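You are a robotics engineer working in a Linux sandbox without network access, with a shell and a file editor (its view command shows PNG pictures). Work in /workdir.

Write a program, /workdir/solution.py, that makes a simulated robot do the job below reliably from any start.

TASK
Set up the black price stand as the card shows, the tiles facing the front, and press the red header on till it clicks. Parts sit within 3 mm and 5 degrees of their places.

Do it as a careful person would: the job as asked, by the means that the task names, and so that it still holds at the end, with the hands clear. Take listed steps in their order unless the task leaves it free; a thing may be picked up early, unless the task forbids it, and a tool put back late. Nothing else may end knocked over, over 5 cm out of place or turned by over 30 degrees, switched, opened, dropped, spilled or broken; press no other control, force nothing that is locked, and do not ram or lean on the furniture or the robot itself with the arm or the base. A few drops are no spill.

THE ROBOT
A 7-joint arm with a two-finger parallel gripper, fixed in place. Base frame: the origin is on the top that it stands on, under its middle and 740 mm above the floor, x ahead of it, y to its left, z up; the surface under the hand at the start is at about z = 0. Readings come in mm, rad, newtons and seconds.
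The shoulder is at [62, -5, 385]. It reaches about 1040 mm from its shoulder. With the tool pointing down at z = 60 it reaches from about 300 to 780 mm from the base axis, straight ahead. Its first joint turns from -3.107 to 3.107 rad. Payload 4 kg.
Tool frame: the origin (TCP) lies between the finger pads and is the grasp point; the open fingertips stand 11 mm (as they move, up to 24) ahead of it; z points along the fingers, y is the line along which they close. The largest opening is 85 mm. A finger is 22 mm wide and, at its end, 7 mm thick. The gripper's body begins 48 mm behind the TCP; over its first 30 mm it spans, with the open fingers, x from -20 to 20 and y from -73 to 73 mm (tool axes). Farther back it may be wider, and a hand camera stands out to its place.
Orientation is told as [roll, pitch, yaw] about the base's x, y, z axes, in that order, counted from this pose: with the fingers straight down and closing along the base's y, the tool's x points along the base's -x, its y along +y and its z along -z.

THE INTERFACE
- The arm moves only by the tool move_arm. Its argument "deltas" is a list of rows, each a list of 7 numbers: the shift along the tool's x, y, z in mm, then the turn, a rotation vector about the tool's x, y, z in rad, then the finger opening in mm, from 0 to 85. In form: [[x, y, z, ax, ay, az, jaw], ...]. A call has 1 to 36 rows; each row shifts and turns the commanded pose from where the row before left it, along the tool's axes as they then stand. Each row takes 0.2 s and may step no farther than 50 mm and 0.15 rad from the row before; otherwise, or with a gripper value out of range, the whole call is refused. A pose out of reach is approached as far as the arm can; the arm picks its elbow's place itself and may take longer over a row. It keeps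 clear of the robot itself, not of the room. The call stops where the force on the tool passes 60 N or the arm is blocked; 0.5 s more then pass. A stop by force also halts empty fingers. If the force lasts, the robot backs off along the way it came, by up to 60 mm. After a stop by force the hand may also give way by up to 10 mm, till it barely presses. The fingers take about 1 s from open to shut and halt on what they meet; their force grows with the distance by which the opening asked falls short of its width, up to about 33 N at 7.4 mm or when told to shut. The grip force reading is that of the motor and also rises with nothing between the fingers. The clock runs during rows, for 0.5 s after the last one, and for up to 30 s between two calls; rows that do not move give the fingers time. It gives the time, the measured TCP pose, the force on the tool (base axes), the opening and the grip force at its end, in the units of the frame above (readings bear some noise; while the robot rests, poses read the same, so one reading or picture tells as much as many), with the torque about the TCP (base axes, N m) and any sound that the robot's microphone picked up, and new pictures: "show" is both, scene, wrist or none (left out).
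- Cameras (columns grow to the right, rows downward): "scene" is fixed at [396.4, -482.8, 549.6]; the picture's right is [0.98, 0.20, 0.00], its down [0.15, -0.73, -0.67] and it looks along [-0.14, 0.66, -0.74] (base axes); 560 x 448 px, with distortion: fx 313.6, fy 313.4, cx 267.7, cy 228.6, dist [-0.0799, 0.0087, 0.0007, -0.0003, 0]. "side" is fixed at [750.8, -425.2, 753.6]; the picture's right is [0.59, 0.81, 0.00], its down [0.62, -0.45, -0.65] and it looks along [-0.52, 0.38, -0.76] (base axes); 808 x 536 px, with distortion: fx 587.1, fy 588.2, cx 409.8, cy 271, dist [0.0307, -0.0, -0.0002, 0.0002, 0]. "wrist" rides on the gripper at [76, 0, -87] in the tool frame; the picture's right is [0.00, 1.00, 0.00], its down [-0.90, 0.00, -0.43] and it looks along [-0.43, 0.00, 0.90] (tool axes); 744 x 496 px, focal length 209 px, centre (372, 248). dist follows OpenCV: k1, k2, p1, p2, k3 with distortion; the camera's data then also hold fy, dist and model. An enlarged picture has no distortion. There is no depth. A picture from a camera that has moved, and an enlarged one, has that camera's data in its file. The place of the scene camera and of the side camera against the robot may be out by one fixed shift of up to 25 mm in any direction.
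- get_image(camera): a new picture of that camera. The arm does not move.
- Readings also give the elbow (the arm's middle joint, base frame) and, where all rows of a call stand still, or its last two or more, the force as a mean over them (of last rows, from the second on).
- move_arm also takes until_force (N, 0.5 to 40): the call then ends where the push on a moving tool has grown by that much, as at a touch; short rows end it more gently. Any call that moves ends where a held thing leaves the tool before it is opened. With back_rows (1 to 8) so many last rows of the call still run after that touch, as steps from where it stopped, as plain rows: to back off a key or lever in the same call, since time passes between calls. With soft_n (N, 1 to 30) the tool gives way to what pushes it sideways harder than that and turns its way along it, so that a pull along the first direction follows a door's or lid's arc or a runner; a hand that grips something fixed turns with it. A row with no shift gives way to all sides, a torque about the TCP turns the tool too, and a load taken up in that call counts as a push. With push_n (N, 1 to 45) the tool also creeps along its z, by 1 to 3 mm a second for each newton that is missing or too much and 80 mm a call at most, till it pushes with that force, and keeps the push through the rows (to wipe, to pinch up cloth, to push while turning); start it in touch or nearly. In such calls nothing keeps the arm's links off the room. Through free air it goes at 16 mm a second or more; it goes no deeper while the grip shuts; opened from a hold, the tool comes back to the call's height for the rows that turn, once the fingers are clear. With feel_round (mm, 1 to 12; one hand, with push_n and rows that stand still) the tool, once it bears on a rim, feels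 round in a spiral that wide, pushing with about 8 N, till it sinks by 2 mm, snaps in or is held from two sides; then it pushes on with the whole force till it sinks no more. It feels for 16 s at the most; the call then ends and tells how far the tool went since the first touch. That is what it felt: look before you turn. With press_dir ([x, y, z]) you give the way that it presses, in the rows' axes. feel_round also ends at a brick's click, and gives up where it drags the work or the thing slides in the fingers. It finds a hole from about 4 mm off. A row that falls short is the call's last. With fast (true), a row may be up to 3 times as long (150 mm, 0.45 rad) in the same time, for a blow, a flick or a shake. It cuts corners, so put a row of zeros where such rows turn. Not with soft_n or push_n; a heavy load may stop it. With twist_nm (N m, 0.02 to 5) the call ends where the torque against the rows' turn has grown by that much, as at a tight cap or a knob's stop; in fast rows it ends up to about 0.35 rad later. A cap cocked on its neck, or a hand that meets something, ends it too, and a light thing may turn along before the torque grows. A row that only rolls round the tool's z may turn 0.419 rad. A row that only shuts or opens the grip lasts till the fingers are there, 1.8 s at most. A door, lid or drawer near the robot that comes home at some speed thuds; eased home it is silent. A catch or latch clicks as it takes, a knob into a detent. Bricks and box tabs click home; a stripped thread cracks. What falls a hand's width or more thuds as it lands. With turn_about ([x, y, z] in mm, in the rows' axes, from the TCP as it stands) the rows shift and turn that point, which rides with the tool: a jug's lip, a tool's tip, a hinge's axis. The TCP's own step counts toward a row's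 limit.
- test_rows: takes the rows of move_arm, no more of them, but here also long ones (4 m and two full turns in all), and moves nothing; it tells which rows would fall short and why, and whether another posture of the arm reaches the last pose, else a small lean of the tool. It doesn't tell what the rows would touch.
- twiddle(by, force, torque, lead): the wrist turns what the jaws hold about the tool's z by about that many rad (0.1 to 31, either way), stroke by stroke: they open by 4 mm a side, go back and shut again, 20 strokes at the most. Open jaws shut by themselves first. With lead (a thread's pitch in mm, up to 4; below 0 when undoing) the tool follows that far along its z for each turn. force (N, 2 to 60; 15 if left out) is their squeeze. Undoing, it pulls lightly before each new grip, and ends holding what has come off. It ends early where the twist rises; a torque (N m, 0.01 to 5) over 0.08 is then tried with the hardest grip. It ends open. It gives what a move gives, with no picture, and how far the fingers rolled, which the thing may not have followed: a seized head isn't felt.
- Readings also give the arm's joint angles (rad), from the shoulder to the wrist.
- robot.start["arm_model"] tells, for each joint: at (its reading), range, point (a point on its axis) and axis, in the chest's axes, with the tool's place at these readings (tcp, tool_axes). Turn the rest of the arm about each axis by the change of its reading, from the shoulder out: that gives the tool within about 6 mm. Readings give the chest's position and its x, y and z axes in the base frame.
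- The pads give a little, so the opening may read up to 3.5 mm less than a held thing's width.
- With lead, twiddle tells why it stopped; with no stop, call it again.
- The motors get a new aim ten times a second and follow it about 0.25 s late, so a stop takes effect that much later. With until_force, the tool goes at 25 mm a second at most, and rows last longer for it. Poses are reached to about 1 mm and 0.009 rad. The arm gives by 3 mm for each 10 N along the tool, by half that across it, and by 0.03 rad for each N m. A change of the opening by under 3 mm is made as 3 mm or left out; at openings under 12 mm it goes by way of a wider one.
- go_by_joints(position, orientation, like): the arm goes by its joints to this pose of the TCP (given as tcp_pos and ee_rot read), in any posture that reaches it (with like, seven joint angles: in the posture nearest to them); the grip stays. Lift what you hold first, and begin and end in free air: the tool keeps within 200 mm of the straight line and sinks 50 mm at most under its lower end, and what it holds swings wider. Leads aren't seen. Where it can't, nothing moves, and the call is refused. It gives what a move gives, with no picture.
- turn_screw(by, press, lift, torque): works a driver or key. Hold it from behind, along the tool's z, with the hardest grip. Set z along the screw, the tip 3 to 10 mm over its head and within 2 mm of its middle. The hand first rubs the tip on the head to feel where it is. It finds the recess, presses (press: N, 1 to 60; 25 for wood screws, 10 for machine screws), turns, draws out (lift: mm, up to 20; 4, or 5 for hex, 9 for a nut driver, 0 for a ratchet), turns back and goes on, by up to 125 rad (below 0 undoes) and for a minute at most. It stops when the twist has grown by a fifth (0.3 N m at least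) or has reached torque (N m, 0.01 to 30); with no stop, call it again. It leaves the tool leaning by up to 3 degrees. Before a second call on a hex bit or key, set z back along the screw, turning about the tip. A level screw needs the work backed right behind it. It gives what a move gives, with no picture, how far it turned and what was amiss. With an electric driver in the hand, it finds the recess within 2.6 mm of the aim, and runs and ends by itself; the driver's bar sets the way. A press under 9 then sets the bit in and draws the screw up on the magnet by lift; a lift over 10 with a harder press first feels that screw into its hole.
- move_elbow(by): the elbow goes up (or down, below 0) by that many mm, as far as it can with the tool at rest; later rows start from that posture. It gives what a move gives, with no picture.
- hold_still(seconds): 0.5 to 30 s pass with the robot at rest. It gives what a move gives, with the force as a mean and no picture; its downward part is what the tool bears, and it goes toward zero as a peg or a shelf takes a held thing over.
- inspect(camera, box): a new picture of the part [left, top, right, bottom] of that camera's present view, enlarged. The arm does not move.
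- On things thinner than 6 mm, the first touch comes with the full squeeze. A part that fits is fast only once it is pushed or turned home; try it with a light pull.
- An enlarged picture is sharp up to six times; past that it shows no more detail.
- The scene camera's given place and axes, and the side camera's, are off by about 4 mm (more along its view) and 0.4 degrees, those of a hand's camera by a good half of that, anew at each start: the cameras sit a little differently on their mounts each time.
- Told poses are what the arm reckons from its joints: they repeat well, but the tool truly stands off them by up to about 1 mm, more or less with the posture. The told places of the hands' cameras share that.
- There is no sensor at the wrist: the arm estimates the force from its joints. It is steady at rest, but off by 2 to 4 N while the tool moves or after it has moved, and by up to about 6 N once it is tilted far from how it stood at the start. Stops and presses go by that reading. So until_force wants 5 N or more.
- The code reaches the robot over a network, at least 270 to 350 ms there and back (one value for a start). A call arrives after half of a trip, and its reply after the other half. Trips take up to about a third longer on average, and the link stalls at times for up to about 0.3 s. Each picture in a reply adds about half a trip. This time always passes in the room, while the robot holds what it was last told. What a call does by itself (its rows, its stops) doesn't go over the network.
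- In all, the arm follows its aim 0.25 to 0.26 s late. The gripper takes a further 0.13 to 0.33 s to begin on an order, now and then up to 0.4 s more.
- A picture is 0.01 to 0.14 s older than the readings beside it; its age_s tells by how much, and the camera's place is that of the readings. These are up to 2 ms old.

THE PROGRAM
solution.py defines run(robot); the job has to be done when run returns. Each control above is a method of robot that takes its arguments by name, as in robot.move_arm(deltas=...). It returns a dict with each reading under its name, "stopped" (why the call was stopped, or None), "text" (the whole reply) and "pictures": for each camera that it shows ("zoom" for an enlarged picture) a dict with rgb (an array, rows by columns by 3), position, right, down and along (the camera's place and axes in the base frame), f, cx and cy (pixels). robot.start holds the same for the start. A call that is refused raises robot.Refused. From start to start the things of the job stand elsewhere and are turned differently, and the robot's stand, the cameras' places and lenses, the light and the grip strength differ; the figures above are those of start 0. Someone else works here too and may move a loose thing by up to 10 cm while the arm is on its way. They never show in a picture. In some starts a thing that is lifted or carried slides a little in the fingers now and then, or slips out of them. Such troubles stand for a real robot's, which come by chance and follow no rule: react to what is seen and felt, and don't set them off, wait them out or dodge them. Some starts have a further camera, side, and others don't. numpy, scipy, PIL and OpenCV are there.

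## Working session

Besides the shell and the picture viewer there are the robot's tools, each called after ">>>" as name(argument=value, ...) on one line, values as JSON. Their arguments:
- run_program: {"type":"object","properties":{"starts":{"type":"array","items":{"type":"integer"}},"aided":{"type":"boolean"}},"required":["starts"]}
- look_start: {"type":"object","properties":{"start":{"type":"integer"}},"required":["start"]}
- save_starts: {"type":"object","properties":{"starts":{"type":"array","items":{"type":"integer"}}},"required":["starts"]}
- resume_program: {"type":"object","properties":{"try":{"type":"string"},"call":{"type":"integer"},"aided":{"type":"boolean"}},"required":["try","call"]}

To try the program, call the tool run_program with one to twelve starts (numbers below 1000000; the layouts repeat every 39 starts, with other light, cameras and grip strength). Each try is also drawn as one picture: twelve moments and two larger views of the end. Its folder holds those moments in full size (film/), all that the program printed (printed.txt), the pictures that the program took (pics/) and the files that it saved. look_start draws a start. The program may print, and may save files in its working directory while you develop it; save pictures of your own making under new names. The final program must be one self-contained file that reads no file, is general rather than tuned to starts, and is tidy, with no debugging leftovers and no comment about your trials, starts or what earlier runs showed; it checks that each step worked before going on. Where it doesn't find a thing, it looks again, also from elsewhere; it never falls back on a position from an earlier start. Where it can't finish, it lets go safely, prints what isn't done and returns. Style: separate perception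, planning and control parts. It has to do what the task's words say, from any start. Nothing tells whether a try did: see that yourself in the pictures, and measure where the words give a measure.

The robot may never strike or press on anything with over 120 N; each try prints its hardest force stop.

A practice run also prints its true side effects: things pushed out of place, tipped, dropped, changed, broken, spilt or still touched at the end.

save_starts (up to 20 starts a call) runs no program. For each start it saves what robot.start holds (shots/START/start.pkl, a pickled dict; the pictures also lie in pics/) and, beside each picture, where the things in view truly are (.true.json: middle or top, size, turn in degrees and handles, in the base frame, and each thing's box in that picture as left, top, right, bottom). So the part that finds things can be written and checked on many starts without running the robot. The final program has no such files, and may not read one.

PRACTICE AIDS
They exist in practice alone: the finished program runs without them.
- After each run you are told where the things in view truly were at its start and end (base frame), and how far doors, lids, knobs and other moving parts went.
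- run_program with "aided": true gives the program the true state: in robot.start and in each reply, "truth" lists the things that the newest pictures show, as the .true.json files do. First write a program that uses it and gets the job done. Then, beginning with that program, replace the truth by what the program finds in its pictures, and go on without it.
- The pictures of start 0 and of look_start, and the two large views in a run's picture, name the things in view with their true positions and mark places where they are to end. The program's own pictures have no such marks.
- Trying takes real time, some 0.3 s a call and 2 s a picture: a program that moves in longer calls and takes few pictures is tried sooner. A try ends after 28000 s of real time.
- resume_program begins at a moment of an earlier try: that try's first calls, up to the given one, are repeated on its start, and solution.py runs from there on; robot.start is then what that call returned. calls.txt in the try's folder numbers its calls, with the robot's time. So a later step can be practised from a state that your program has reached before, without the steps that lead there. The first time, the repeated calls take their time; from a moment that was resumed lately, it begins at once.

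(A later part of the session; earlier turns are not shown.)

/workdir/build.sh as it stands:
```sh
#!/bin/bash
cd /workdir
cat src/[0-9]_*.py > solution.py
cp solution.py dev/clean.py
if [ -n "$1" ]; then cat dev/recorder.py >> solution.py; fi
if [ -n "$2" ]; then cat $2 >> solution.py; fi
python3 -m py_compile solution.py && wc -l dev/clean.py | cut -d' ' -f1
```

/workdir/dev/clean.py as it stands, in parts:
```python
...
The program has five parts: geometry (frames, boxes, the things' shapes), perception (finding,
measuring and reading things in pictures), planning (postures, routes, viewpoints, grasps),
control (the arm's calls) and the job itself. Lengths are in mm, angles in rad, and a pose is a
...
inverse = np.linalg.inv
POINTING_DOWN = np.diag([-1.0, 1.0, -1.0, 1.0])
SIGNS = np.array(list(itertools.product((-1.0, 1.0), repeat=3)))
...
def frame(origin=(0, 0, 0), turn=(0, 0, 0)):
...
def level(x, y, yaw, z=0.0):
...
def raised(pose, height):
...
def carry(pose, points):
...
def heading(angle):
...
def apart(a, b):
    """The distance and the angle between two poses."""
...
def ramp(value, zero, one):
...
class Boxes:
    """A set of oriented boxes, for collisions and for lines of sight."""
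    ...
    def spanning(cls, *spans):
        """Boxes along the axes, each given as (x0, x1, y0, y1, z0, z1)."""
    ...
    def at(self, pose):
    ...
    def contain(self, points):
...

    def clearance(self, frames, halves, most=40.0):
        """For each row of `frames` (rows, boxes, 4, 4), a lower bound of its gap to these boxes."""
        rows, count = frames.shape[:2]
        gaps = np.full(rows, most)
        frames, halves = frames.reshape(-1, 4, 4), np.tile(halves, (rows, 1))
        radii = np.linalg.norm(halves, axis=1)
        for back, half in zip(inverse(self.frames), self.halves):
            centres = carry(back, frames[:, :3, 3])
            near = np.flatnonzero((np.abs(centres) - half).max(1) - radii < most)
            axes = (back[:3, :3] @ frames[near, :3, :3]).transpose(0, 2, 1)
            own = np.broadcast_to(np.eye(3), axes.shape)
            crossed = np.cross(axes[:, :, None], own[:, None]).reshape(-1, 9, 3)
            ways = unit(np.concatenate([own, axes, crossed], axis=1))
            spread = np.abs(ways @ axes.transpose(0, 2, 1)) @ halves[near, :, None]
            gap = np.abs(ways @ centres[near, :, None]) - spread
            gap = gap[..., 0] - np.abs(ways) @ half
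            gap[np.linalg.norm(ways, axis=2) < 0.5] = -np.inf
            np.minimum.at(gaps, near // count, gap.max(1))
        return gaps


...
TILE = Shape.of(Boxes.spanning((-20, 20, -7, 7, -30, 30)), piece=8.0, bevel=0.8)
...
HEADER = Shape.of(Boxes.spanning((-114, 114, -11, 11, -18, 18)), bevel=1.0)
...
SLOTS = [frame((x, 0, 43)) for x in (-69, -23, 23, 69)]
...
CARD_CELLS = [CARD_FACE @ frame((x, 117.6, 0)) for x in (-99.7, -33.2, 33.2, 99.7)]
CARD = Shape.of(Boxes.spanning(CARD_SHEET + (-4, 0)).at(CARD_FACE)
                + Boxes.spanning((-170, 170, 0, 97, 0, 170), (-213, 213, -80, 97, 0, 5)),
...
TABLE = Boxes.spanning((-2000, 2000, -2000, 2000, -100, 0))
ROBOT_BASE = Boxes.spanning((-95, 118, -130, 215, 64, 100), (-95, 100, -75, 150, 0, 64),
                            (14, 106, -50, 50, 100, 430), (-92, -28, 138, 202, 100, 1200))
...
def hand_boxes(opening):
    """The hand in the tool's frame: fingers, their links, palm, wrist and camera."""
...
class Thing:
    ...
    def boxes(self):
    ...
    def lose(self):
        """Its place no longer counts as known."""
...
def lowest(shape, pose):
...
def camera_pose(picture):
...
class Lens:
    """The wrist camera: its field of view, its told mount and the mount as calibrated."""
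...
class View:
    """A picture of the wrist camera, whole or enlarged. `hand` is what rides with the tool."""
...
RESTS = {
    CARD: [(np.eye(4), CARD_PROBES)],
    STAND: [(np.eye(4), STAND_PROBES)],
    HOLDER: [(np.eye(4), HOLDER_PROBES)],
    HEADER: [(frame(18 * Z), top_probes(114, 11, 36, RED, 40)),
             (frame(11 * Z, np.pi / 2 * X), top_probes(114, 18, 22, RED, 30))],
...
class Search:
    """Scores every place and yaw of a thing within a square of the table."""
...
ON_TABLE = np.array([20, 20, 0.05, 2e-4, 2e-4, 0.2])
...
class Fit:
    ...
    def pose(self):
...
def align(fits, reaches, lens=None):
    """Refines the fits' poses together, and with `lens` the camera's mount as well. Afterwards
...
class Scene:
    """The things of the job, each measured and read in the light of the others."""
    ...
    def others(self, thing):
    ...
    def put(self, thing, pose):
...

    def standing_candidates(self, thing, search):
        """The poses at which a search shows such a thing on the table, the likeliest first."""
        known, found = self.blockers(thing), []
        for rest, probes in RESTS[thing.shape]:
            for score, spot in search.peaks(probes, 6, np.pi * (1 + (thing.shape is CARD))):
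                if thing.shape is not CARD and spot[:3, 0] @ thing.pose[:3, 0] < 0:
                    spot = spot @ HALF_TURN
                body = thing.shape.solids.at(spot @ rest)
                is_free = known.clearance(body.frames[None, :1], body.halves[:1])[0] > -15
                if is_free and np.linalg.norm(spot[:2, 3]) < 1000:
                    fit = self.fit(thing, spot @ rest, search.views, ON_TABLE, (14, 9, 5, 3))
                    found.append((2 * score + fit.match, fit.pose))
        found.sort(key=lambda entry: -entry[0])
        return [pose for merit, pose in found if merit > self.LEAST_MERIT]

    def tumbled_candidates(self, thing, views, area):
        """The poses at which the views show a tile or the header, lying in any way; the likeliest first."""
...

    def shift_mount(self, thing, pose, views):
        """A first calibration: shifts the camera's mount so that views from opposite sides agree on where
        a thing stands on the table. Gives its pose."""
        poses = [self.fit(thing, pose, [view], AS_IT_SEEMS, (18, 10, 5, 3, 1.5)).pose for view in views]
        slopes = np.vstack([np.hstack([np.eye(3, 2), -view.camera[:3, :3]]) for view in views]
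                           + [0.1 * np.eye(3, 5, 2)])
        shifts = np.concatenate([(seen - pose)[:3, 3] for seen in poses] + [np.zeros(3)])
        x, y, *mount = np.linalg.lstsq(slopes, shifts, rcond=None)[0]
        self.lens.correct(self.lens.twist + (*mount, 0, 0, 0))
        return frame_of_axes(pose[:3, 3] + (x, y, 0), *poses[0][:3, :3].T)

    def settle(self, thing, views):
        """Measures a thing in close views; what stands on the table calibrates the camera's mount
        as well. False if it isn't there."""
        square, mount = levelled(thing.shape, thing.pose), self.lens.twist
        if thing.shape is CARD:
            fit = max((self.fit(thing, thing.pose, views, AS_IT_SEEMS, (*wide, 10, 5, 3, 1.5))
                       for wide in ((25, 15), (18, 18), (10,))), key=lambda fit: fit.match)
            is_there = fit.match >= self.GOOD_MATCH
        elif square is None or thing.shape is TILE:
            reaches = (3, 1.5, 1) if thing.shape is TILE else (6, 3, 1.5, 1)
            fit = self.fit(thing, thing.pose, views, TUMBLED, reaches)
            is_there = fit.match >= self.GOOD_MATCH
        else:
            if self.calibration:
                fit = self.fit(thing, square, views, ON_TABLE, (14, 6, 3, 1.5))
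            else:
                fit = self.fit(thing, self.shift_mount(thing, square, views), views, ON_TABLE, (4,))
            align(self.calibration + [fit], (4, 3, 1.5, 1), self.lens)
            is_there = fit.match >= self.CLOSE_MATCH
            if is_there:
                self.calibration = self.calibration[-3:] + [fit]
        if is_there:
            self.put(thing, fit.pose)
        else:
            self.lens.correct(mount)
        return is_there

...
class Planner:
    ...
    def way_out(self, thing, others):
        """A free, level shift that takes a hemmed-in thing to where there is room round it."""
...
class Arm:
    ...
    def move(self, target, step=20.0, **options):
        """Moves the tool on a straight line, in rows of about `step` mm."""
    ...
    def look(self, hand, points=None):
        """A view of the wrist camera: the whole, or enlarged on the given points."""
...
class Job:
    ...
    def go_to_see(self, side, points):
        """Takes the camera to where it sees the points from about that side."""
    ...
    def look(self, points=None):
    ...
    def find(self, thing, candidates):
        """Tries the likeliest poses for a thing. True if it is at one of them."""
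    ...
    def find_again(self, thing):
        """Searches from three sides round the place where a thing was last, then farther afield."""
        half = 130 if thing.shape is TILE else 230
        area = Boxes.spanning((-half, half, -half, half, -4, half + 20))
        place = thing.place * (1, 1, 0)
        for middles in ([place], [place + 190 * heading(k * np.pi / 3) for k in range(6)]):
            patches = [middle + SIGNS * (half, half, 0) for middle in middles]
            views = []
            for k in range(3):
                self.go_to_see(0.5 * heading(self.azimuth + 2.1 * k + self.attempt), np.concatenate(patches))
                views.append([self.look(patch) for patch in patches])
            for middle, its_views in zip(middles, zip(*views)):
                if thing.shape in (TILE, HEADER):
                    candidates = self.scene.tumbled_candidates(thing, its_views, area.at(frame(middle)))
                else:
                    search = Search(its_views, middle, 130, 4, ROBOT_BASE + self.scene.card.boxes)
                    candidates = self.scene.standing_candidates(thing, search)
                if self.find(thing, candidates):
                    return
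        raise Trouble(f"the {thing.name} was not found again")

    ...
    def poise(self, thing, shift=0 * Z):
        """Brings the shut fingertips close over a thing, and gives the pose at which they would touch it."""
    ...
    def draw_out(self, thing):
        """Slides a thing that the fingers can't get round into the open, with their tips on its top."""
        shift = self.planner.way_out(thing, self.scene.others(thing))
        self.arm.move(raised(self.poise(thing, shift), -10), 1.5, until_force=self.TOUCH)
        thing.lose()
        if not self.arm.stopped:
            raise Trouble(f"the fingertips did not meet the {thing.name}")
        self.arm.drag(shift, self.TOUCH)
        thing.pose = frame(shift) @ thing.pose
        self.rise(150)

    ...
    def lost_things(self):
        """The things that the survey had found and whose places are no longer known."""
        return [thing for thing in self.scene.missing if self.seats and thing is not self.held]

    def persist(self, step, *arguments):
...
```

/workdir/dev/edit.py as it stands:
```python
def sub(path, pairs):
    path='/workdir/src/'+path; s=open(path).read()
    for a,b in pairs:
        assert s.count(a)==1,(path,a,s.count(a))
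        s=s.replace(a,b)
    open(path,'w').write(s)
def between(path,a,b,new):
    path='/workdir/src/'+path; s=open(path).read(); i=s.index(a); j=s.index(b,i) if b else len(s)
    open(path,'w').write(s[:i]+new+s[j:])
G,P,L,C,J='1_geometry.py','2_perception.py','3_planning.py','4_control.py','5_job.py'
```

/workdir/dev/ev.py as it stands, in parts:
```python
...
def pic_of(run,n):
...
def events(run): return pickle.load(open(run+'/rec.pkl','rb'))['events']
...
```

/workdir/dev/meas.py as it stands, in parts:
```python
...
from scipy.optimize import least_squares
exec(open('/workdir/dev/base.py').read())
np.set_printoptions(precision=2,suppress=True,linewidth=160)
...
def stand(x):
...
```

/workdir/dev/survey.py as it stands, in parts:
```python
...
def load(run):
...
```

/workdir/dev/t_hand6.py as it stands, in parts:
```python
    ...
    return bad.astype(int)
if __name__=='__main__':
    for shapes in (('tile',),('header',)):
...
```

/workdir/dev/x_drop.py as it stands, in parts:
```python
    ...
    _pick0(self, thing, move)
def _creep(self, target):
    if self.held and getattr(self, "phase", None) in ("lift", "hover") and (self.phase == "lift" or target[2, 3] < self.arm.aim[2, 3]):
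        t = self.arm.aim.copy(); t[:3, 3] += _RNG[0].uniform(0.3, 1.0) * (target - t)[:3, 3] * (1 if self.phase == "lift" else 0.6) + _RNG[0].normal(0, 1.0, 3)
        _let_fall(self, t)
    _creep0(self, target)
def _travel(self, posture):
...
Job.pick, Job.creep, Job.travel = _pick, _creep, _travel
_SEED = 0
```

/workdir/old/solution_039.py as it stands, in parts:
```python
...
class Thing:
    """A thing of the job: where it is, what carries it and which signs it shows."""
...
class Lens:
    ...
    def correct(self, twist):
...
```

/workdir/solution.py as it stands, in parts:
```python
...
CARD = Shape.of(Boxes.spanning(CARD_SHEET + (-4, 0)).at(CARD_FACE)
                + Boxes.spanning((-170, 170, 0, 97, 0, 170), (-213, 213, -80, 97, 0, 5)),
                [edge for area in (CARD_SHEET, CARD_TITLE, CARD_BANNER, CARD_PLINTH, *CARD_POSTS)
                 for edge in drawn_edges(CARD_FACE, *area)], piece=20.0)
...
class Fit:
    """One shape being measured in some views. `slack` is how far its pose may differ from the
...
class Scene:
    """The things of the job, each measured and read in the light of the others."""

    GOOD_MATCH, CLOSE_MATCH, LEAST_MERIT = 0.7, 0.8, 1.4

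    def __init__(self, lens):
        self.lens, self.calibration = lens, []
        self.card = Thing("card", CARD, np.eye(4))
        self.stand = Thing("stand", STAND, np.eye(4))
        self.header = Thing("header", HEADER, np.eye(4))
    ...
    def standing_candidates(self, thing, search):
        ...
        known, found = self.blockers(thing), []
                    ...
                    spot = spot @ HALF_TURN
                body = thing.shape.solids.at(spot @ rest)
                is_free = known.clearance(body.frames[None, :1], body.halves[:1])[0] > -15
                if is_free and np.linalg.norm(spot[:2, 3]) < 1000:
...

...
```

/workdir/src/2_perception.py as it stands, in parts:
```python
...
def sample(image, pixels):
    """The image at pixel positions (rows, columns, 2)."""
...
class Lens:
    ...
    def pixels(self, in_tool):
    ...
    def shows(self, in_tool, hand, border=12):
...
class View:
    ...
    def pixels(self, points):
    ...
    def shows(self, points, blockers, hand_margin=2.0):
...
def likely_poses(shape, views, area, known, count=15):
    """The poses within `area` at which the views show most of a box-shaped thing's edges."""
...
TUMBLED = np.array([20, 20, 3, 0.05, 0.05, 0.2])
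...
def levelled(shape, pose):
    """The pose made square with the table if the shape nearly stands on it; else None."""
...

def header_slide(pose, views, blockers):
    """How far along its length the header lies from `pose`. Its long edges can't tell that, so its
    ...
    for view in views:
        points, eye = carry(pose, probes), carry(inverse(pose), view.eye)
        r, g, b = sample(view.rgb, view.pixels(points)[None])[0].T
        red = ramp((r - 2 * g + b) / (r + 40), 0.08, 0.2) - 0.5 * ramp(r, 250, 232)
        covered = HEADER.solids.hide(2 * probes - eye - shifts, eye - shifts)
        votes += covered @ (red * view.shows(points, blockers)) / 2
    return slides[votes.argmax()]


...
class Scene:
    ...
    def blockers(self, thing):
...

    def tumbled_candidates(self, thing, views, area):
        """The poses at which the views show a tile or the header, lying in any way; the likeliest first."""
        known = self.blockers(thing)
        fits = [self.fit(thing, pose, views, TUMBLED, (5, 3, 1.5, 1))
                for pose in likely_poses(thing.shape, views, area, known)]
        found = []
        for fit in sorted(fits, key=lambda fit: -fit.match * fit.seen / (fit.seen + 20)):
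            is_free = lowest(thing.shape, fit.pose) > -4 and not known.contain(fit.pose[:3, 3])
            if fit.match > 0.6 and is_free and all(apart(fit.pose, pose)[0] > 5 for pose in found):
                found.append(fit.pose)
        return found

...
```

```bash
cd /workdir && cat > dev/t_ghost.py <<'E'
import sys, glob, json; sys.path.insert(0,'/workdir/dev')
from clean import *
from PIL import Image
np.set_printoptions(precision=2, suppress=True, linewidth=200)
def pic(run,n):
    f=glob.glob(f'/workdir/runs/{run}/pics/{n:03d}_*.png'); f=[x for x in f if 'wrist' in x or 'zoom' in x][0]
    d={k:np.array(v) if isinstance(v,list) else v for k,v in json.load(open(f[:-3]+'json')).items()}; d['rgb']=np.array(Image.open(f).convert('RGB')); return d
def _p(pose): return "(%.0f %.0f %.0f y%.0f t%.0f)" % (*pose[:3, 3], np.degrees(np.arctan2(pose[1, 0], pose[0, 0])), np.degrees(np.arccos(np.clip(pose[2, 2], -1, 1))))
def L(x,y,yaw,z=0): return level(x,y,np.radians(yaw),z)
CASES={210:dict(run='040_start210',stand=(381,317,-3),card=(465,-2,-179),holders=[(111,311,147),(633,368,179)],header=(269,156,-152),was=(345,189,-152),cal=(158,160),search=(146,148,151),study=(153,155),jaw=38),
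       212:dict(run='040_start212',stand=(385,-207,162),card=(351,-481,173),holders=[(673,-127,171),(147,-221,-169)],header=(365,-320,180),was=(365,-320,180),cal=None,search=(176,178,181),study=(183,186),jaw=30)}
def setup(k):
    c=CASES[k]; run=c['run']
    import pickle; st=pickle.load(open(f'/workdir/shots/{k%39}/start.pkl','rb'))
    told=inverse(frame(st['tcp_pos'],Rotation.from_euler('xyz',st['ee_rot']).as_rotvec())@POINTING_DOWN)@camera_pose(st['pictures']['wrist'])
    p=pic(run,0); lens=Lens(p,camera_pose(p)@inverse(told)); s=Scene(lens)
    for t,v in zip((s.card,s.stand,*s.holders),(c['card'],c['stand'],*c['holders'])): s.put(t,L(*v)); t.is_found=True
    for t,seat in zip((s.tiles[0],s.tiles[3],s.tiles[4],s.tiles[7]),SLOTS): t.pose,t.carrier=s.stand.pose@seat,s.stand
    s.header.pose=L(*c['was'],18)
    V=lambda ns:[View(pic(run,n),lens,hand_boxes(c['jaw'])) for n in ns]
    fit=s.fit(s.stand,s.stand.pose,V(c['cal'] or c['search']),ON_TABLE*[.02,.02,1,1,1,.02],(6,4))
    align([fit],(6,4,3,1.5,1),lens); print('lens',lens.twist,fit.match)
    return c,s,V
if __name__=='__main__':
  for k in CASES:
    c,s,V=setup(k); views=V(c['search']); place=s.header.place*(1,1,0)
    area=Boxes.spanning((-230,230,-230,230,-4,250)).at(frame(place))
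    cands=s.tumbled_candidates(s.header,views,area)
    print(k,'true',c['header'],'tumbled',[_p(p) for p in cands[:6]])
    print('   standing',[_p(p) for p in s.standing_candidates(s.header,Search(views,place,130,4,ROBOT_BASE+s.card.boxes))[:4]])
    for p in cands[:3]:
        s.header.pose=p; print('   settle',_p(p),s.settle(s.header,V(c['study'])),_p(s.header.pose))
E
python dev/t_ghost.py
```

```text
lens [-0.33  0.83  0.29  0.    0.   -0.  ] 0.9330143540669856
210 true (269, 156, -152) tumbled ['(270 153 19 y28 t168)', '(120 -18 81 y-90 t147)', '(486 87 20 y2 t174)', '(468 86 18 y-179 t6)']
   standing ['(268 156 18 y-152 t0)', '(268 156 18 y-152 t0)', '(268 156 18 y-152 t0)', '(265 154 11 y-152 t90)']
   settle (270 153 19 y28 t168) False (270 153 19 y28 t168)
   settle (120 -18 81 y-90 t147) False (120 -18 81 y-90 t147)
   settle (486 87 20 y2 t174) True (609 90 23 y2 t174)
lens [ 1.5   1.26 -1.3  -0.    0.   -0.  ] 0.8707482993197279
212 true (365, -320, 180) tumbled ['(365 -321 18 y-0 t180)', '(261 -409 46 y173 t32)', '(454 -434 47 y-7 t149)', '(414 -427 25 y-7 t158)', '(436 -424 19 y-7 t179)', '(390 -198 38 y161 t13)']
   standing ['(365 -321 18 y180 t0)', '(365 -321 18 y180 t0)', '(365 -321 18 y180 t0)', '(365 -321 18 y180 t0)']
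   settle (365 -321 18 y-0 t180) True (364 -323 18 y-0 t180)
   settle (261 -409 46 y173 t32) True (376 -426 45 y173 t32)
   settle (454 -434 47 y-7 t149) True (458 -437 45 y-7 t149)
```

```bash
cd /workdir && sed -n '/^def levelled/,/^def align/p' src/2_perception.py && cat > /tmp/e.py <<'E'
import sys; sys.path.insert(0,'/workdir/dev')
from edit import *
sub(G,[('CARD_SHEET + (-4, 0)','CARD_SHEET + (-30, 0)'),
('''    def clearance(self, frames, halves, most=40.0):''','''    def gap_to(self, other):
        return self.clearance(other.frames[None], other.halves)[0]

    def clearance(self, frames, halves, most=40.0):''')])
sub(P,[('''def header_slide(pose, views, blockers):''','''def redness(view, points):
    """How red the points look, from 0 to 1, and how much glare lies on them."""
    r, g, b = sample(view.rgb, view.pixels(points)[None])[0].T
    return ramp((r - 2 * g + b) / (r + 40), 0.08, 0.2), ramp(r, 232, 250)


def red_share(fit):
    """How much of what the views show of a fitted header is red."""
    points = carry(fit.pose, np.array(list(itertools.product(np.arange(-110, 111, 5), (-7, 7), (-14, 14)))))
    shown = np.concatenate([redness(view, points)[0][view.shows(points, fit.blockers)] for view in fit.views])
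    return shown.sum() / max(len(shown), 1)


def header_slide(pose, views, blockers):'''),
('''        r, g, b = sample(view.rgb, view.pixels(points)[None])[0].T
        red = ramp((r - 2 * g + b) / (r + 40), 0.08, 0.2) - 0.5 * ramp(r, 250, 232)
''','''        red, glare = redness(view, points)
'''),
('covered @ (red * view.shows(points, blockers)) / 2','covered @ ((red - (1 - glare) / 2) * view.shows(points, blockers)) / 2'),
('''    def tumbled_candidates(self, thing, views, area):''','''    def is_plausible(self, thing, fit):
        """Whether a fit can be of a loose tile or the header, rather than of print or of stray edges:
        it has to rest on something, lie in nothing and, for the header, look red."""
        body = thing.shape.solids.at(fit.pose)
        return ((fit.blockers + TABLE).gap_to(body) < 12 and lowest(thing.shape, fit.pose) > -4
                and self.card.boxes.gap_to(body) > -6 and not fit.blockers.contain(fit.pose[:3, 3])
                and (thing.shape is TILE or red_share(fit) > 0.25))

    def tumbled_candidates(self, thing, views, area):'''),
('''        known = self.blockers(thing)
        fits = [self.fit(thing, pose, views, TUMBLED, (5, 3, 1.5, 1))
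                for pose in likely_poses(thing.shape, views, area, known)]
''','''        poses = likely_poses(thing.shape, views, area, self.blockers(thing))
        poses += [square for pose in poses if (square := levelled(thing.shape, pose, 0.35)) is not None]
        fits = [self.fit(thing, pose, views, TUMBLED, (5, 3, 1.5, 1)) for pose in poses]
'''),
('''            is_free = lowest(thing.shape, fit.pose) > -4 and not known.contain(fit.pose[:3, 3])
            if fit.match > 0.6 and is_free and all(apart(fit.pose, pose)[0] > 5 for pose in found):
''','''            is_new = all(apart(fit.pose, pose)[0] > 5 for pose in found)
            if fit.match > 0.6 and is_new and self.is_plausible(thing, fit):
'''),
])
E
python /tmp/e.py; grep -n "levelled(" src/*.py
```

```text
def levelled(shape, pose):
    """The pose made square with the table if the shape nearly stands on it; else None."""
    up = pose[:3, np.abs(pose[2, :3]).argmax()]
    square = frame(pose[:3, 3], np.cross(up * np.sign(up[2]), Z)) @ frame(-pose[:3, 3]) @ pose
    square = raised(square, -lowest(shape, square))
    shifts = shape.solids.at(square).corners() - shape.solids.at(pose).corners()
    return square if np.abs(shifts).max() < 2.5 else None


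def align(fits, reaches, lens=None):
src/2_perception.py:392:def levelled(shape, pose):
src/2_perception.py:639:        poses += [square for pose in poses if (square := levelled(thing.shape, pose, 0.35)) is not None]
src/2_perception.py:662:        square, mount = levelled(thing.shape, thing.pose), self.lens.twist
src/2_perception.py:688:        square = levelled(thing.shape, thing.pose)
```

```bash
cd /workdir && cat > /tmp/e.py <<'E'
import sys; sys.path.insert(0,'/workdir/dev')
from edit import *
sub(P,[('def levelled(shape, pose):','def levelled(shape, pose, within=2.5):'),
('np.abs(shifts).max() < 2.5 else None','np.abs(shifts).max() < within else None'),
('''        poses += [square for pose in poses if (square := levelled(thing.shape, pose, 0.35)) is not None]
        fits = [self.fit(thing, pose, views, TUMBLED, (5, 3, 1.5, 1)) for pose in poses]
        found = []
        for fit in sorted(fits, key=lambda fit: -fit.match * fit.seen / (fit.seen + 20)):
''','''        guesses = [(pose, TUMBLED) for pose in poses]
        guesses += [(levelled(thing.shape, pose, 9.0), ON_TABLE) for pose in poses]
        fits = [self.fit(thing, pose, views, slack, (5, 3, 1.5, 1))
                for pose, slack in guesses if pose is not None]
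        fits.sort(key=lambda fit: -fit.match * fit.seen / (fit.seen + 20) - 0.03 * (fit.slack is ON_TABLE))
        found = []
        for fit in fits:
'''),
('''            is_there = fit.match >= self.GOOD_MATCH
        else:
            if self.calibration:''','''            is_there = fit.match >= self.GOOD_MATCH and (thing.shape is TILE or red_share(fit) > self.LEAST_RED)
        else:
            if self.calibration:''')][:3])
sub(P,[('''            is_there = fit.match >= self.GOOD_MATCH
        else:
            if self.calibration:''','''            is_there = fit.match >= self.GOOD_MATCH and (thing.shape is TILE or self.is_plausible(thing, fit))
        else:
            if self.calibration:''')][:0])
sub(J,[('''            patches = [middle + SIGNS * (half, half, 0) for middle in middles]
            views = []
            for k in range(3):
                self.go_to_see(0.5 * heading(self.azimuth + 2.1 * k + self.attempt), np.concatenate(patches))
                views.append([self.look(patch) for patch in patches])
            for middle, its_views in zip(middles, zip(*views)):
                if thing.shape in (TILE, HEADER):
                    candidates = self.scene.tumbled_candidates(thing, its_views, area.at(frame(middle)))
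                else:
                    search = Search(its_views, middle, 130, 4, ROBOT_BASE + self.scene.card.boxes)
                    candidates = self.scene.standing_candidates(thing, search)
                if self.find(thing, candidates):
                    return
''','''            patches = [middle + grid for middle in middles]
            views = []
            for k in range(3):
                self.go_to_see(0.5 * heading(self.azimuth + 2.1 * k + self.attempt), np.concatenate(patches))
                views.append([self.look(patch) for patch in patches])
            for middle, its_views in zip(middles, zip(*views)):
                if self.find(thing, self.scene.candidates_near(thing, middle, half, its_views)):
                    return
'''),
('''        area = Boxes.spanning((-half, half, -half, half, -4, half + 20))
''','''        grid = half * np.array(list(itertools.product((-1, -0.4, 0, 0.4, 1), (-1, -0.4, 0, 0.4, 1), [0])))
'''),
('''        shift = self.planner.way_out(thing, self.scene.others(thing))
        self.arm.move(raised(self.poise(thing, shift), -10), 1.5, until_force=self.TOUCH)
        thing.lose()
''','''        try:
            shift = self.planner.way_out(thing, self.scene.others(thing))
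            self.arm.move(raised(self.poise(thing, shift), -10), 1.5, until_force=self.TOUCH)
        finally:
            thing.lose()
'''),
('''        """The things that the survey had found and whose places are no longer known."""
        return [thing for thing in self.scene.missing if self.seats and thing is not self.held]
''','''        """The things that the survey had found and whose places are no longer known; first those on
        which the others may lie."""
        lost = [thing for thing in self.scene.missing if self.seats and thing is not self.held]
        return sorted(lost, key=lambda thing: thing.shape in (TILE, HEADER))
''')])
sub(P,[('''    def shift_mount(self''','''    def candidates_near(self, thing, middle, half, views):
        """The poses at which the views show a thing within `half` of a spot: by its colours, as it would
        stand on the table, and by its edges alone if it can tumble."""
        found = []
        if thing.shape in RESTS:
            found += self.standing_candidates(thing, Search(views, middle, 130, 4, ROBOT_BASE + self.card.boxes))
        if thing.shape in (TILE, HEADER):
            area = Boxes.spanning((-half, half, -half, half, -4, half + 20)).at(frame(middle))
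            found = found[:1] + self.tumbled_candidates(thing, views, area)
        return found

    def shift_mount(self''')])
E
python /tmp/e.py && ./build.sh && python dev/t_ghost.py && cat dev/ev.py | head -50; ls runs/*/rec.pkl | wc -l
```

```text
1941
lens [-0.33  0.83  0.29  0.    0.   -0.  ] 0.9330143540669856
210 true (269, 156, -152) tumbled ['(268 156 18 y-152 t0)']
   standing ['(268 156 18 y-152 t0)', '(268 156 18 y-152 t0)', '(268 156 18 y-152 t0)', '(265 154 11 y-152 t90)']
   settle (268 156 18 y-152 t0) True (268 156 18 y-153 t0)
lens [ 1.5   1.26 -1.3  -0.    0.   -0.  ] 0.8707482993197279
212 true (365, -320, 180) tumbled ['(365 -321 18 y-0 t180)']
   standing ['(365 -321 18 y180 t0)', '(365 -321 18 y180 t0)', '(365 -321 18 y180 t0)', '(365 -321 18 y180 t0)']
   settle (365 -321 18 y-0 t180) True (364 -323 18 y-0 t180)
import sys,json,glob,pickle,time,os
sys.path.insert(0,'/workdir')
import numpy as np
from clean import *
import clean
np.set_printoptions(precision=2,suppress=True,linewidth=170)
SH=dict(stand=STAND,holder=HOLDER,header=HEADER,card=CARD,tile=TILE)
def load_pic(f):
    p={k:(np.array(v) if isinstance(v,list) else v) for k,v in json.load(open(f[:-4]+'.json')).items()}
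    p['rgb']=cv2.imread(f)[...,::-1].copy(); return p
def pic_of(run,n):
    calls=[l.split() for l in open(run+'/calls.txt')]
    k=sum(1 for c in calls if int(c[0])<=n and c[3] in('get_image','inspect'))
    files=sorted((f for f in glob.glob(f'{run}/pics/*.png') if not os.path.basename(f).startswith('000')),key=lambda f:int(os.path.basename(f).split('_')[0]))
    return load_pic(files[k-1])
def events(run): return pickle.load(open(run+'/rec.pkl','rb'))['events']
def view_of(run,e,load=True):
    p=pic_of(run,e['n']); lens=Lens(p,e['tools'][0]); lens.correct(e['lens'])
    w=load_pic(run+'/pics/000_wrist.png') if os.path.exists(run+'/pics/000_wrist.png') else None
    hand=hand_boxes(e['opening'])
    if load and e.get('held'): hand=hand+SH[e['held']].solids.at(inverse(e['grip']))
    return View(p,lens,hand)
def draw(img,view,shape,pose,col=(0,255,0),blockers=Boxes(),margin=2.0):
    f=Fit(shape,pose,ON_TABLE,blockers,[view],hand_margin=margin)
    for pc in f.visible_pieces(view):
        u=view.pixels(pc)-0.5
        cv2.line(img,tuple((u[0]*16).astype(int)),tuple((u[-1]*16).astype(int)),col,1,cv2.LINE_AA,4)
    return img
def bgr(view): return view.rgb[...,::-1].astype(np.uint8).copy()
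def rundir(a): return a if '/' in a else sorted(glob.glob(f'/workdir/runs/*{a}'))[-1]
109
```

```bash
cd /workdir && cp old/solution_039.py dev/oldsol.py && cat > dev/t_tumbled.py <<'E'
import os; os.environ['OMP_NUM_THREADS']=os.environ['OPENBLAS_NUM_THREADS']='1'
import sys; sys.path.insert(0,'/workdir/dev')
from ev import *
import oldsol, clean, multiprocessing as mp
cv2.setNumThreads(1)
def one(a):
    run,e=a; out=[]
    known=[p[:3,3] for k,p,t,c in e['things'] if k==e['shape'] and not t]
    ts=[t for t in e['truth'] or [] if 'centre' in t and ((' tile' in t['name']) if e['shape']=='tile' else 'header' in t['name']) and all(np.linalg.norm(t['centre']-k)>10 for k in known)]
    area0=e['area']; mid=area0[0][0][:3,3]*(1,1,0); half=area0[1][0][0]
    ts=[t for t in ts if (np.abs(np.array(t['centre'])-mid)[:2]<half-15).all()]
    for M in (oldsol,clean):
        S=dict(stand=M.STAND,holder=M.HOLDER,header=M.HEADER,card=M.CARD,tile=M.TILE)
        pics=[pic_of(run,n) for n in e['ns']]; lens=M.Lens(pics[0],e['tools'][0]); lens.correct(e['lens'])
        views=[M.View(p,lens,M.hand_boxes(e['opening'])) for p in pics]
        s=M.Scene(lens); s.everything=[]
        for k,p,t,c in e['things']:
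            o=M.Thing(k,S[k],p,is_found=not t); s.everything.append(o)
            if t: me=o
            if k=='card': s.card=o
        t0=time.process_time()
        c=s.candidates_near(me,mid,half,views) if M is clean else s.tumbled_candidates(me,views,M.Boxes(*area0))
        def real(p):
            tilt=np.degrees(np.arccos(np.clip(abs(p[2,2]),0,1)))
            return any(np.linalg.norm(p[:3,3]-t['centre'])<(8 if e['shape']=='tile' else 15) and abs(tilt-min(t.get('tilt',0),180-t.get('tilt',0)))<8 for t in ts)
        r=[real(p) for p in c]
        out.append((r.index(True) if any(r) else -1, sum(not x for x in r[:3]), time.process_time()-t0))
    return run[-12:],e['n'],e['shape'],[(np.round(t['centre']).tolist(),t.get('tilt')) for t in ts],out
if __name__=='__main__':
    jobs=[]
    for f in sorted(glob.glob('/workdir/runs/*/rec.pkl')):
        run=os.path.dirname(f)
        if not os.path.isdir(run+'/pics'): continue
        try: jobs+=[(run,e) for e in events(run) if e['kind']=='tumbled' and e['truth'] and 'ns' in e]
        except Exception as x: print(run,x)
    print(len(jobs),flush=True)
    with mp.Pool(os.cpu_count()) as P: R=P.map(one,jobs,1)
    pickle.dump(R,open('/tmp/tumbled.pkl','wb'))
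    for kind in ('tile','header'):
        W=[r for r in R if r[2]==kind and r[3]]; N=[r for r in R if r[2]==kind and not r[3]]
        for i,nm in enumerate(('old','new')):
            print(kind,nm,'n',len(W),'first',sum(r[4][i][0]==0 for r in W),'top3',sum(0<=r[4][i][0]<3 for r in W),'ghosts',sum(r[4][i][1] for r in W),'| empty areas',len(N),'ghosts',sum(r[4][i][1] for r in N),'t %.1f'%np.mean([r[4][i][2] for r in W+N]))
    for r in R:
        if r[3] and r[4][1][0]!=0: print(*r[:4],[o[:2] for o in r[4]])
E
nproc; timeout 570 python dev/t_tumbled.py 2>&1 | tail -30
```

```text
2
116
tile old n 63 first 63 top3 63 ghosts 111 | empty areas 11 ghosts 30 t 2.7
tile new n 63 first 63 top3 63 ghosts 107 | empty areas 11 ghosts 26 t 2.8
header old n 42 first 38 top3 39 ghosts 69 | empty areas 0 ghosts 0 t 5.4
header new n 42 first 37 top3 39 ghosts 24 | empty areas 0 ghosts 0 t 8.2
/020_start13 373 header [([493.0, 50.0, 34.0], 9)] [(1, 2), (1, 2)]
/020_start13 394 header [([502.0, 52.0, 33.0], 9)] [(0, 1), (1, 1)]
s/020_start4 254 header [([521.0, 121.0, 93.0], 0)] [(0, 2), (-1, 0)]
/023_start33 170 header [([392.0, 110.0, 100.0], 5)] [(-1, 3), (-1, 3)]
026_start126 191 header [([540.0, -151.0, 102.0], 0)] [(0, 2), (-1, 0)]
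```

```bash
cd /workdir && cat > dev/t_tumbled2.py <<'E'
from t_tumbled import *
for run,n in (('020_start4',254),('026_start126',191),('023_start33',170),('020_start13',373)):
    run='/workdir/runs/'+run; e=[e for e in events(run) if e['kind']=='tumbled' and e['n']==n][0]
    pics=[pic_of(run,n) for n in e['ns']]; lens=Lens(pics[0],e['tools'][0]); lens.correct(e['lens'])
    views=[View(p,lens,hand_boxes(e['opening'])) for p in pics]
    s=Scene(lens); s.everything=[]
    for k,p,t,c in e['things']:
        o=Thing(k,SH[k],p,is_found=not t); s.everything.append(o)
        if t: me=o
        if k=='card': s.card=o
    print(run[-12:],[k for k,p,t,c in e['things'] if k!='tile'], 'was', me.place)
    for p in e['found'][:3]:
        f=s.fit(me,p,views,TUMBLED,(3,1.5,1)); b=HEADER.solids.at(f.pose)
        print('   ',f.pose[:3,3],'m%.2f'%f.match,'red %.2f'%red_share(f),'gap %.0f'%(f.blockers+TABLE).gap_to(b),s.is_plausible(me,f))
E
cd dev && python t_tumbled2.py
```

```text
s/020_start4 ['card', 'holder', 'holder', 'header'] was [519.48 121.24 121.56]
    [522.02 121.69  93.42] m0.86 red 0.97 gap 40 False
    [521.95 121.75  93.36] m0.86 red 0.97 gap 40 False
    [525.14 117.44  98.52] m0.67 red 0.62 gap 40 False
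026_start126 ['card', 'holder', 'holder', 'header'] was [ 541.19 -153.37   92.23]
    [ 540.53 -151.    101.92] m0.92 red 0.92 gap 40 False
    [ 547.4  -148.38   99.69] m0.67 red 0.74 gap 40 False
    [ 533.92 -155.22  110.27] m0.62 red 0.51 gap 40 False
/023_start33 ['card', 'holder', 'holder', 'header', 'stand'] was [446.64 169.01  91.64]
    [361.71  93.18  46.36] m0.57 red 0.61 gap -18 True
    [383.6  109.82  85.02] m0.79 red 0.87 gap -12 True
    [390.33 112.31 101.27] m0.80 red 0.91 gap -1 True
/020_start13 ['card', 'holder', 'holder', 'header', 'stand'] was [490.  50.  18.]
    [492.58  50.65  30.56] m0.72 red 0.65 gap -3 True
    [496.48  47.66  21.85] m0.61 red 0.76 gap -17 True
    [488.59  49.02  36.19] m0.60 red 0.85 gap -0 True
```

```bash
cd /workdir && cat > /tmp/e.py <<'E'
import sys; sys.path.insert(0,'/workdir/dev')
from edit import *
between(P,'    def is_plausible(self','    def tumbled_candidates','''    def is_plausible(self, thing, fit):
        """Whether a fit can be of a loose tile or the header, and not of the card's print or of stray
        edges: it must not lie in another thing, and the header must look red."""
        is_free = (lowest(thing.shape, fit.pose) > -4 and not fit.blockers.contain(fit.pose[:3, 3])
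                   and self.card.boxes.gap_to(thing.shape.solids.at(fit.pose)) > -6)
        return is_free and (thing.shape is TILE or red_share(fit) > self.LEAST_RED)

''')
sub(P,[('GOOD_MATCH, CLOSE_MATCH, LEAST_MERIT = 0.7, 0.8, 1.4','GOOD_MATCH, CLOSE_MATCH, LEAST_MERIT, LEAST_RED = 0.7, 0.8, 1.4, 0.25'),
('''            is_there = fit.match >= self.GOOD_MATCH
        else:
            if self.calibration:''','''            is_there = fit.match >= self.GOOD_MATCH and self.is_plausible(thing, fit)
        else:
            if self.calibration:'''),
('''                body = thing.shape.solids.at(spot @ rest)
''','''                body = thing.shape.solids.at(spot @ rest)
'''),
('''            found += self.standing_candidates(thing, Search(views, middle, 130, 4, ROBOT_BASE + self.card.boxes))
''','''            search = Search(views, middle, 130, 4, ROBOT_BASE + self.card.boxes)
            found = self.standing_candidates(thing, search)
''')])
sub(J,[('''        """The things that the survey had found and whose places are no longer known; first those on
        which the others may lie."""
        lost = [thing for thing in self.scene.missing if self.seats and thing is not self.held]
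        return sorted(lost, key=lambda thing: thing.shape in (TILE, HEADER))
''','''        """The things that the survey had found and whose places are no longer known."""
        return [thing for thing in self.scene.missing if self.seats and thing is not self.held]
''')])
E
python /tmp/e.py && ./build.sh && awk 'length>110' solution.py && cat > dev/t_redshare.py <<'E'
from t_tumbled import *
out=[]
for f in sorted(glob.glob('/workdir/runs/*/rec.pkl')):
    run=os.path.dirname(f)
    for e in events(run):
        if e['kind']!='settle' or e['shape']!='header' or 'ns' not in e or not e['truth'] or len(e['ns'])!=2: continue
        t=[t for t in e['truth'] if 'header' in t['name'] and 'centre' in t]
        if not t or np.linalg.norm(t[0]['centre']-e['pose'][:3,3])>10: continue
        pics=[pic_of(run,n) for n in e['ns']]; lens=Lens(pics[0],e['tools'][0]); lens.correct(e['lens'])
        views=[View(p,lens,hand_boxes(e['opening'])) for p in pics]
        B=sum((SH[k].solids.at(p) for k,p,t,c in e['things'] if not t),ROBOT_BASE)
        card=[p for k,p,t,c in e['things'] if k=='card'][0]
        out.append((round(float(red_share(Fit(HEADER,e['pose'],TUMBLED,B,views))),2),run[-12:],round(CARD.solids.at(card).gap_to(HEADER.solids.at(e['pose'])))))
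print(len(out),sorted(out)[:6],min(o[2] for o in out))
E
cd dev && python t_redshare.py; timeout 500 python t_tumbled.py | tail -8
```

```text
1939
111 [(0.86, '/022_start17', 35), (0.88, '037_start192', 40), (0.88, '038_start175', 40), (0.88, 's/025_start7', 25), (0.89, '026_start123', 28), (0.89, '038_start176', 40)] 0
116
tile old n 63 first 63 top3 63 ghosts 111 | empty areas 11 ghosts 30 t 2.6
tile new n 63 first 63 top3 63 ghosts 110 | empty areas 11 ghosts 27 t 2.7
header old n 42 first 38 top3 39 ghosts 69 | empty areas 0 ghosts 0 t 5.5
header new n 42 first 39 top3 41 ghosts 32 | empty areas 0 ghosts 0 t 8.0
/020_start13 373 header [([493.0, 50.0, 34.0], 9)] [(1, 2), (1, 2)]
/020_start13 394 header [([502.0, 52.0, 33.0], 9)] [(0, 1), (1, 1)]
/023_start33 170 header [([392.0, 110.0, 100.0], 5)] [(-1, 3), (-1, 3)]
```

```bash
cd /workdir && sed -i 's/0.7, 0.8, 1.4, 0.25/0.7, 0.8, 1.4, 0.4/' src/2_perception.py && sed -i 's/def _creep(self, target):/def _creep(self, target, **k):/; s/_creep0(self, target)/_creep0(self, target, **k)/; s/^_SEED = 0/_SEED = 7/' dev/x_drop.py && ./build.sh dev dev/x_drop.py && cp -r src old/src_v8 && (cd dev && timeout 560 python survey.py 022,023 0 2>&1 | tail -6 | cut -c1-200)
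```

```text
1939
022_start22 0 [0. 0. 0.] ['ok', 'ok', 'ok', 'ok', 'nocand'] 0.98 [0.31 0.58 0.62]
022_start23 0 [0. 0. 0.] ['ok', 'ok', 'ok', 'ok', 'nocand'] 0.97 [0.16 0.93 0.72]
2 of 23 [[0.03 0.04 0.02]
 [0.15 0.49 0.07]]
```

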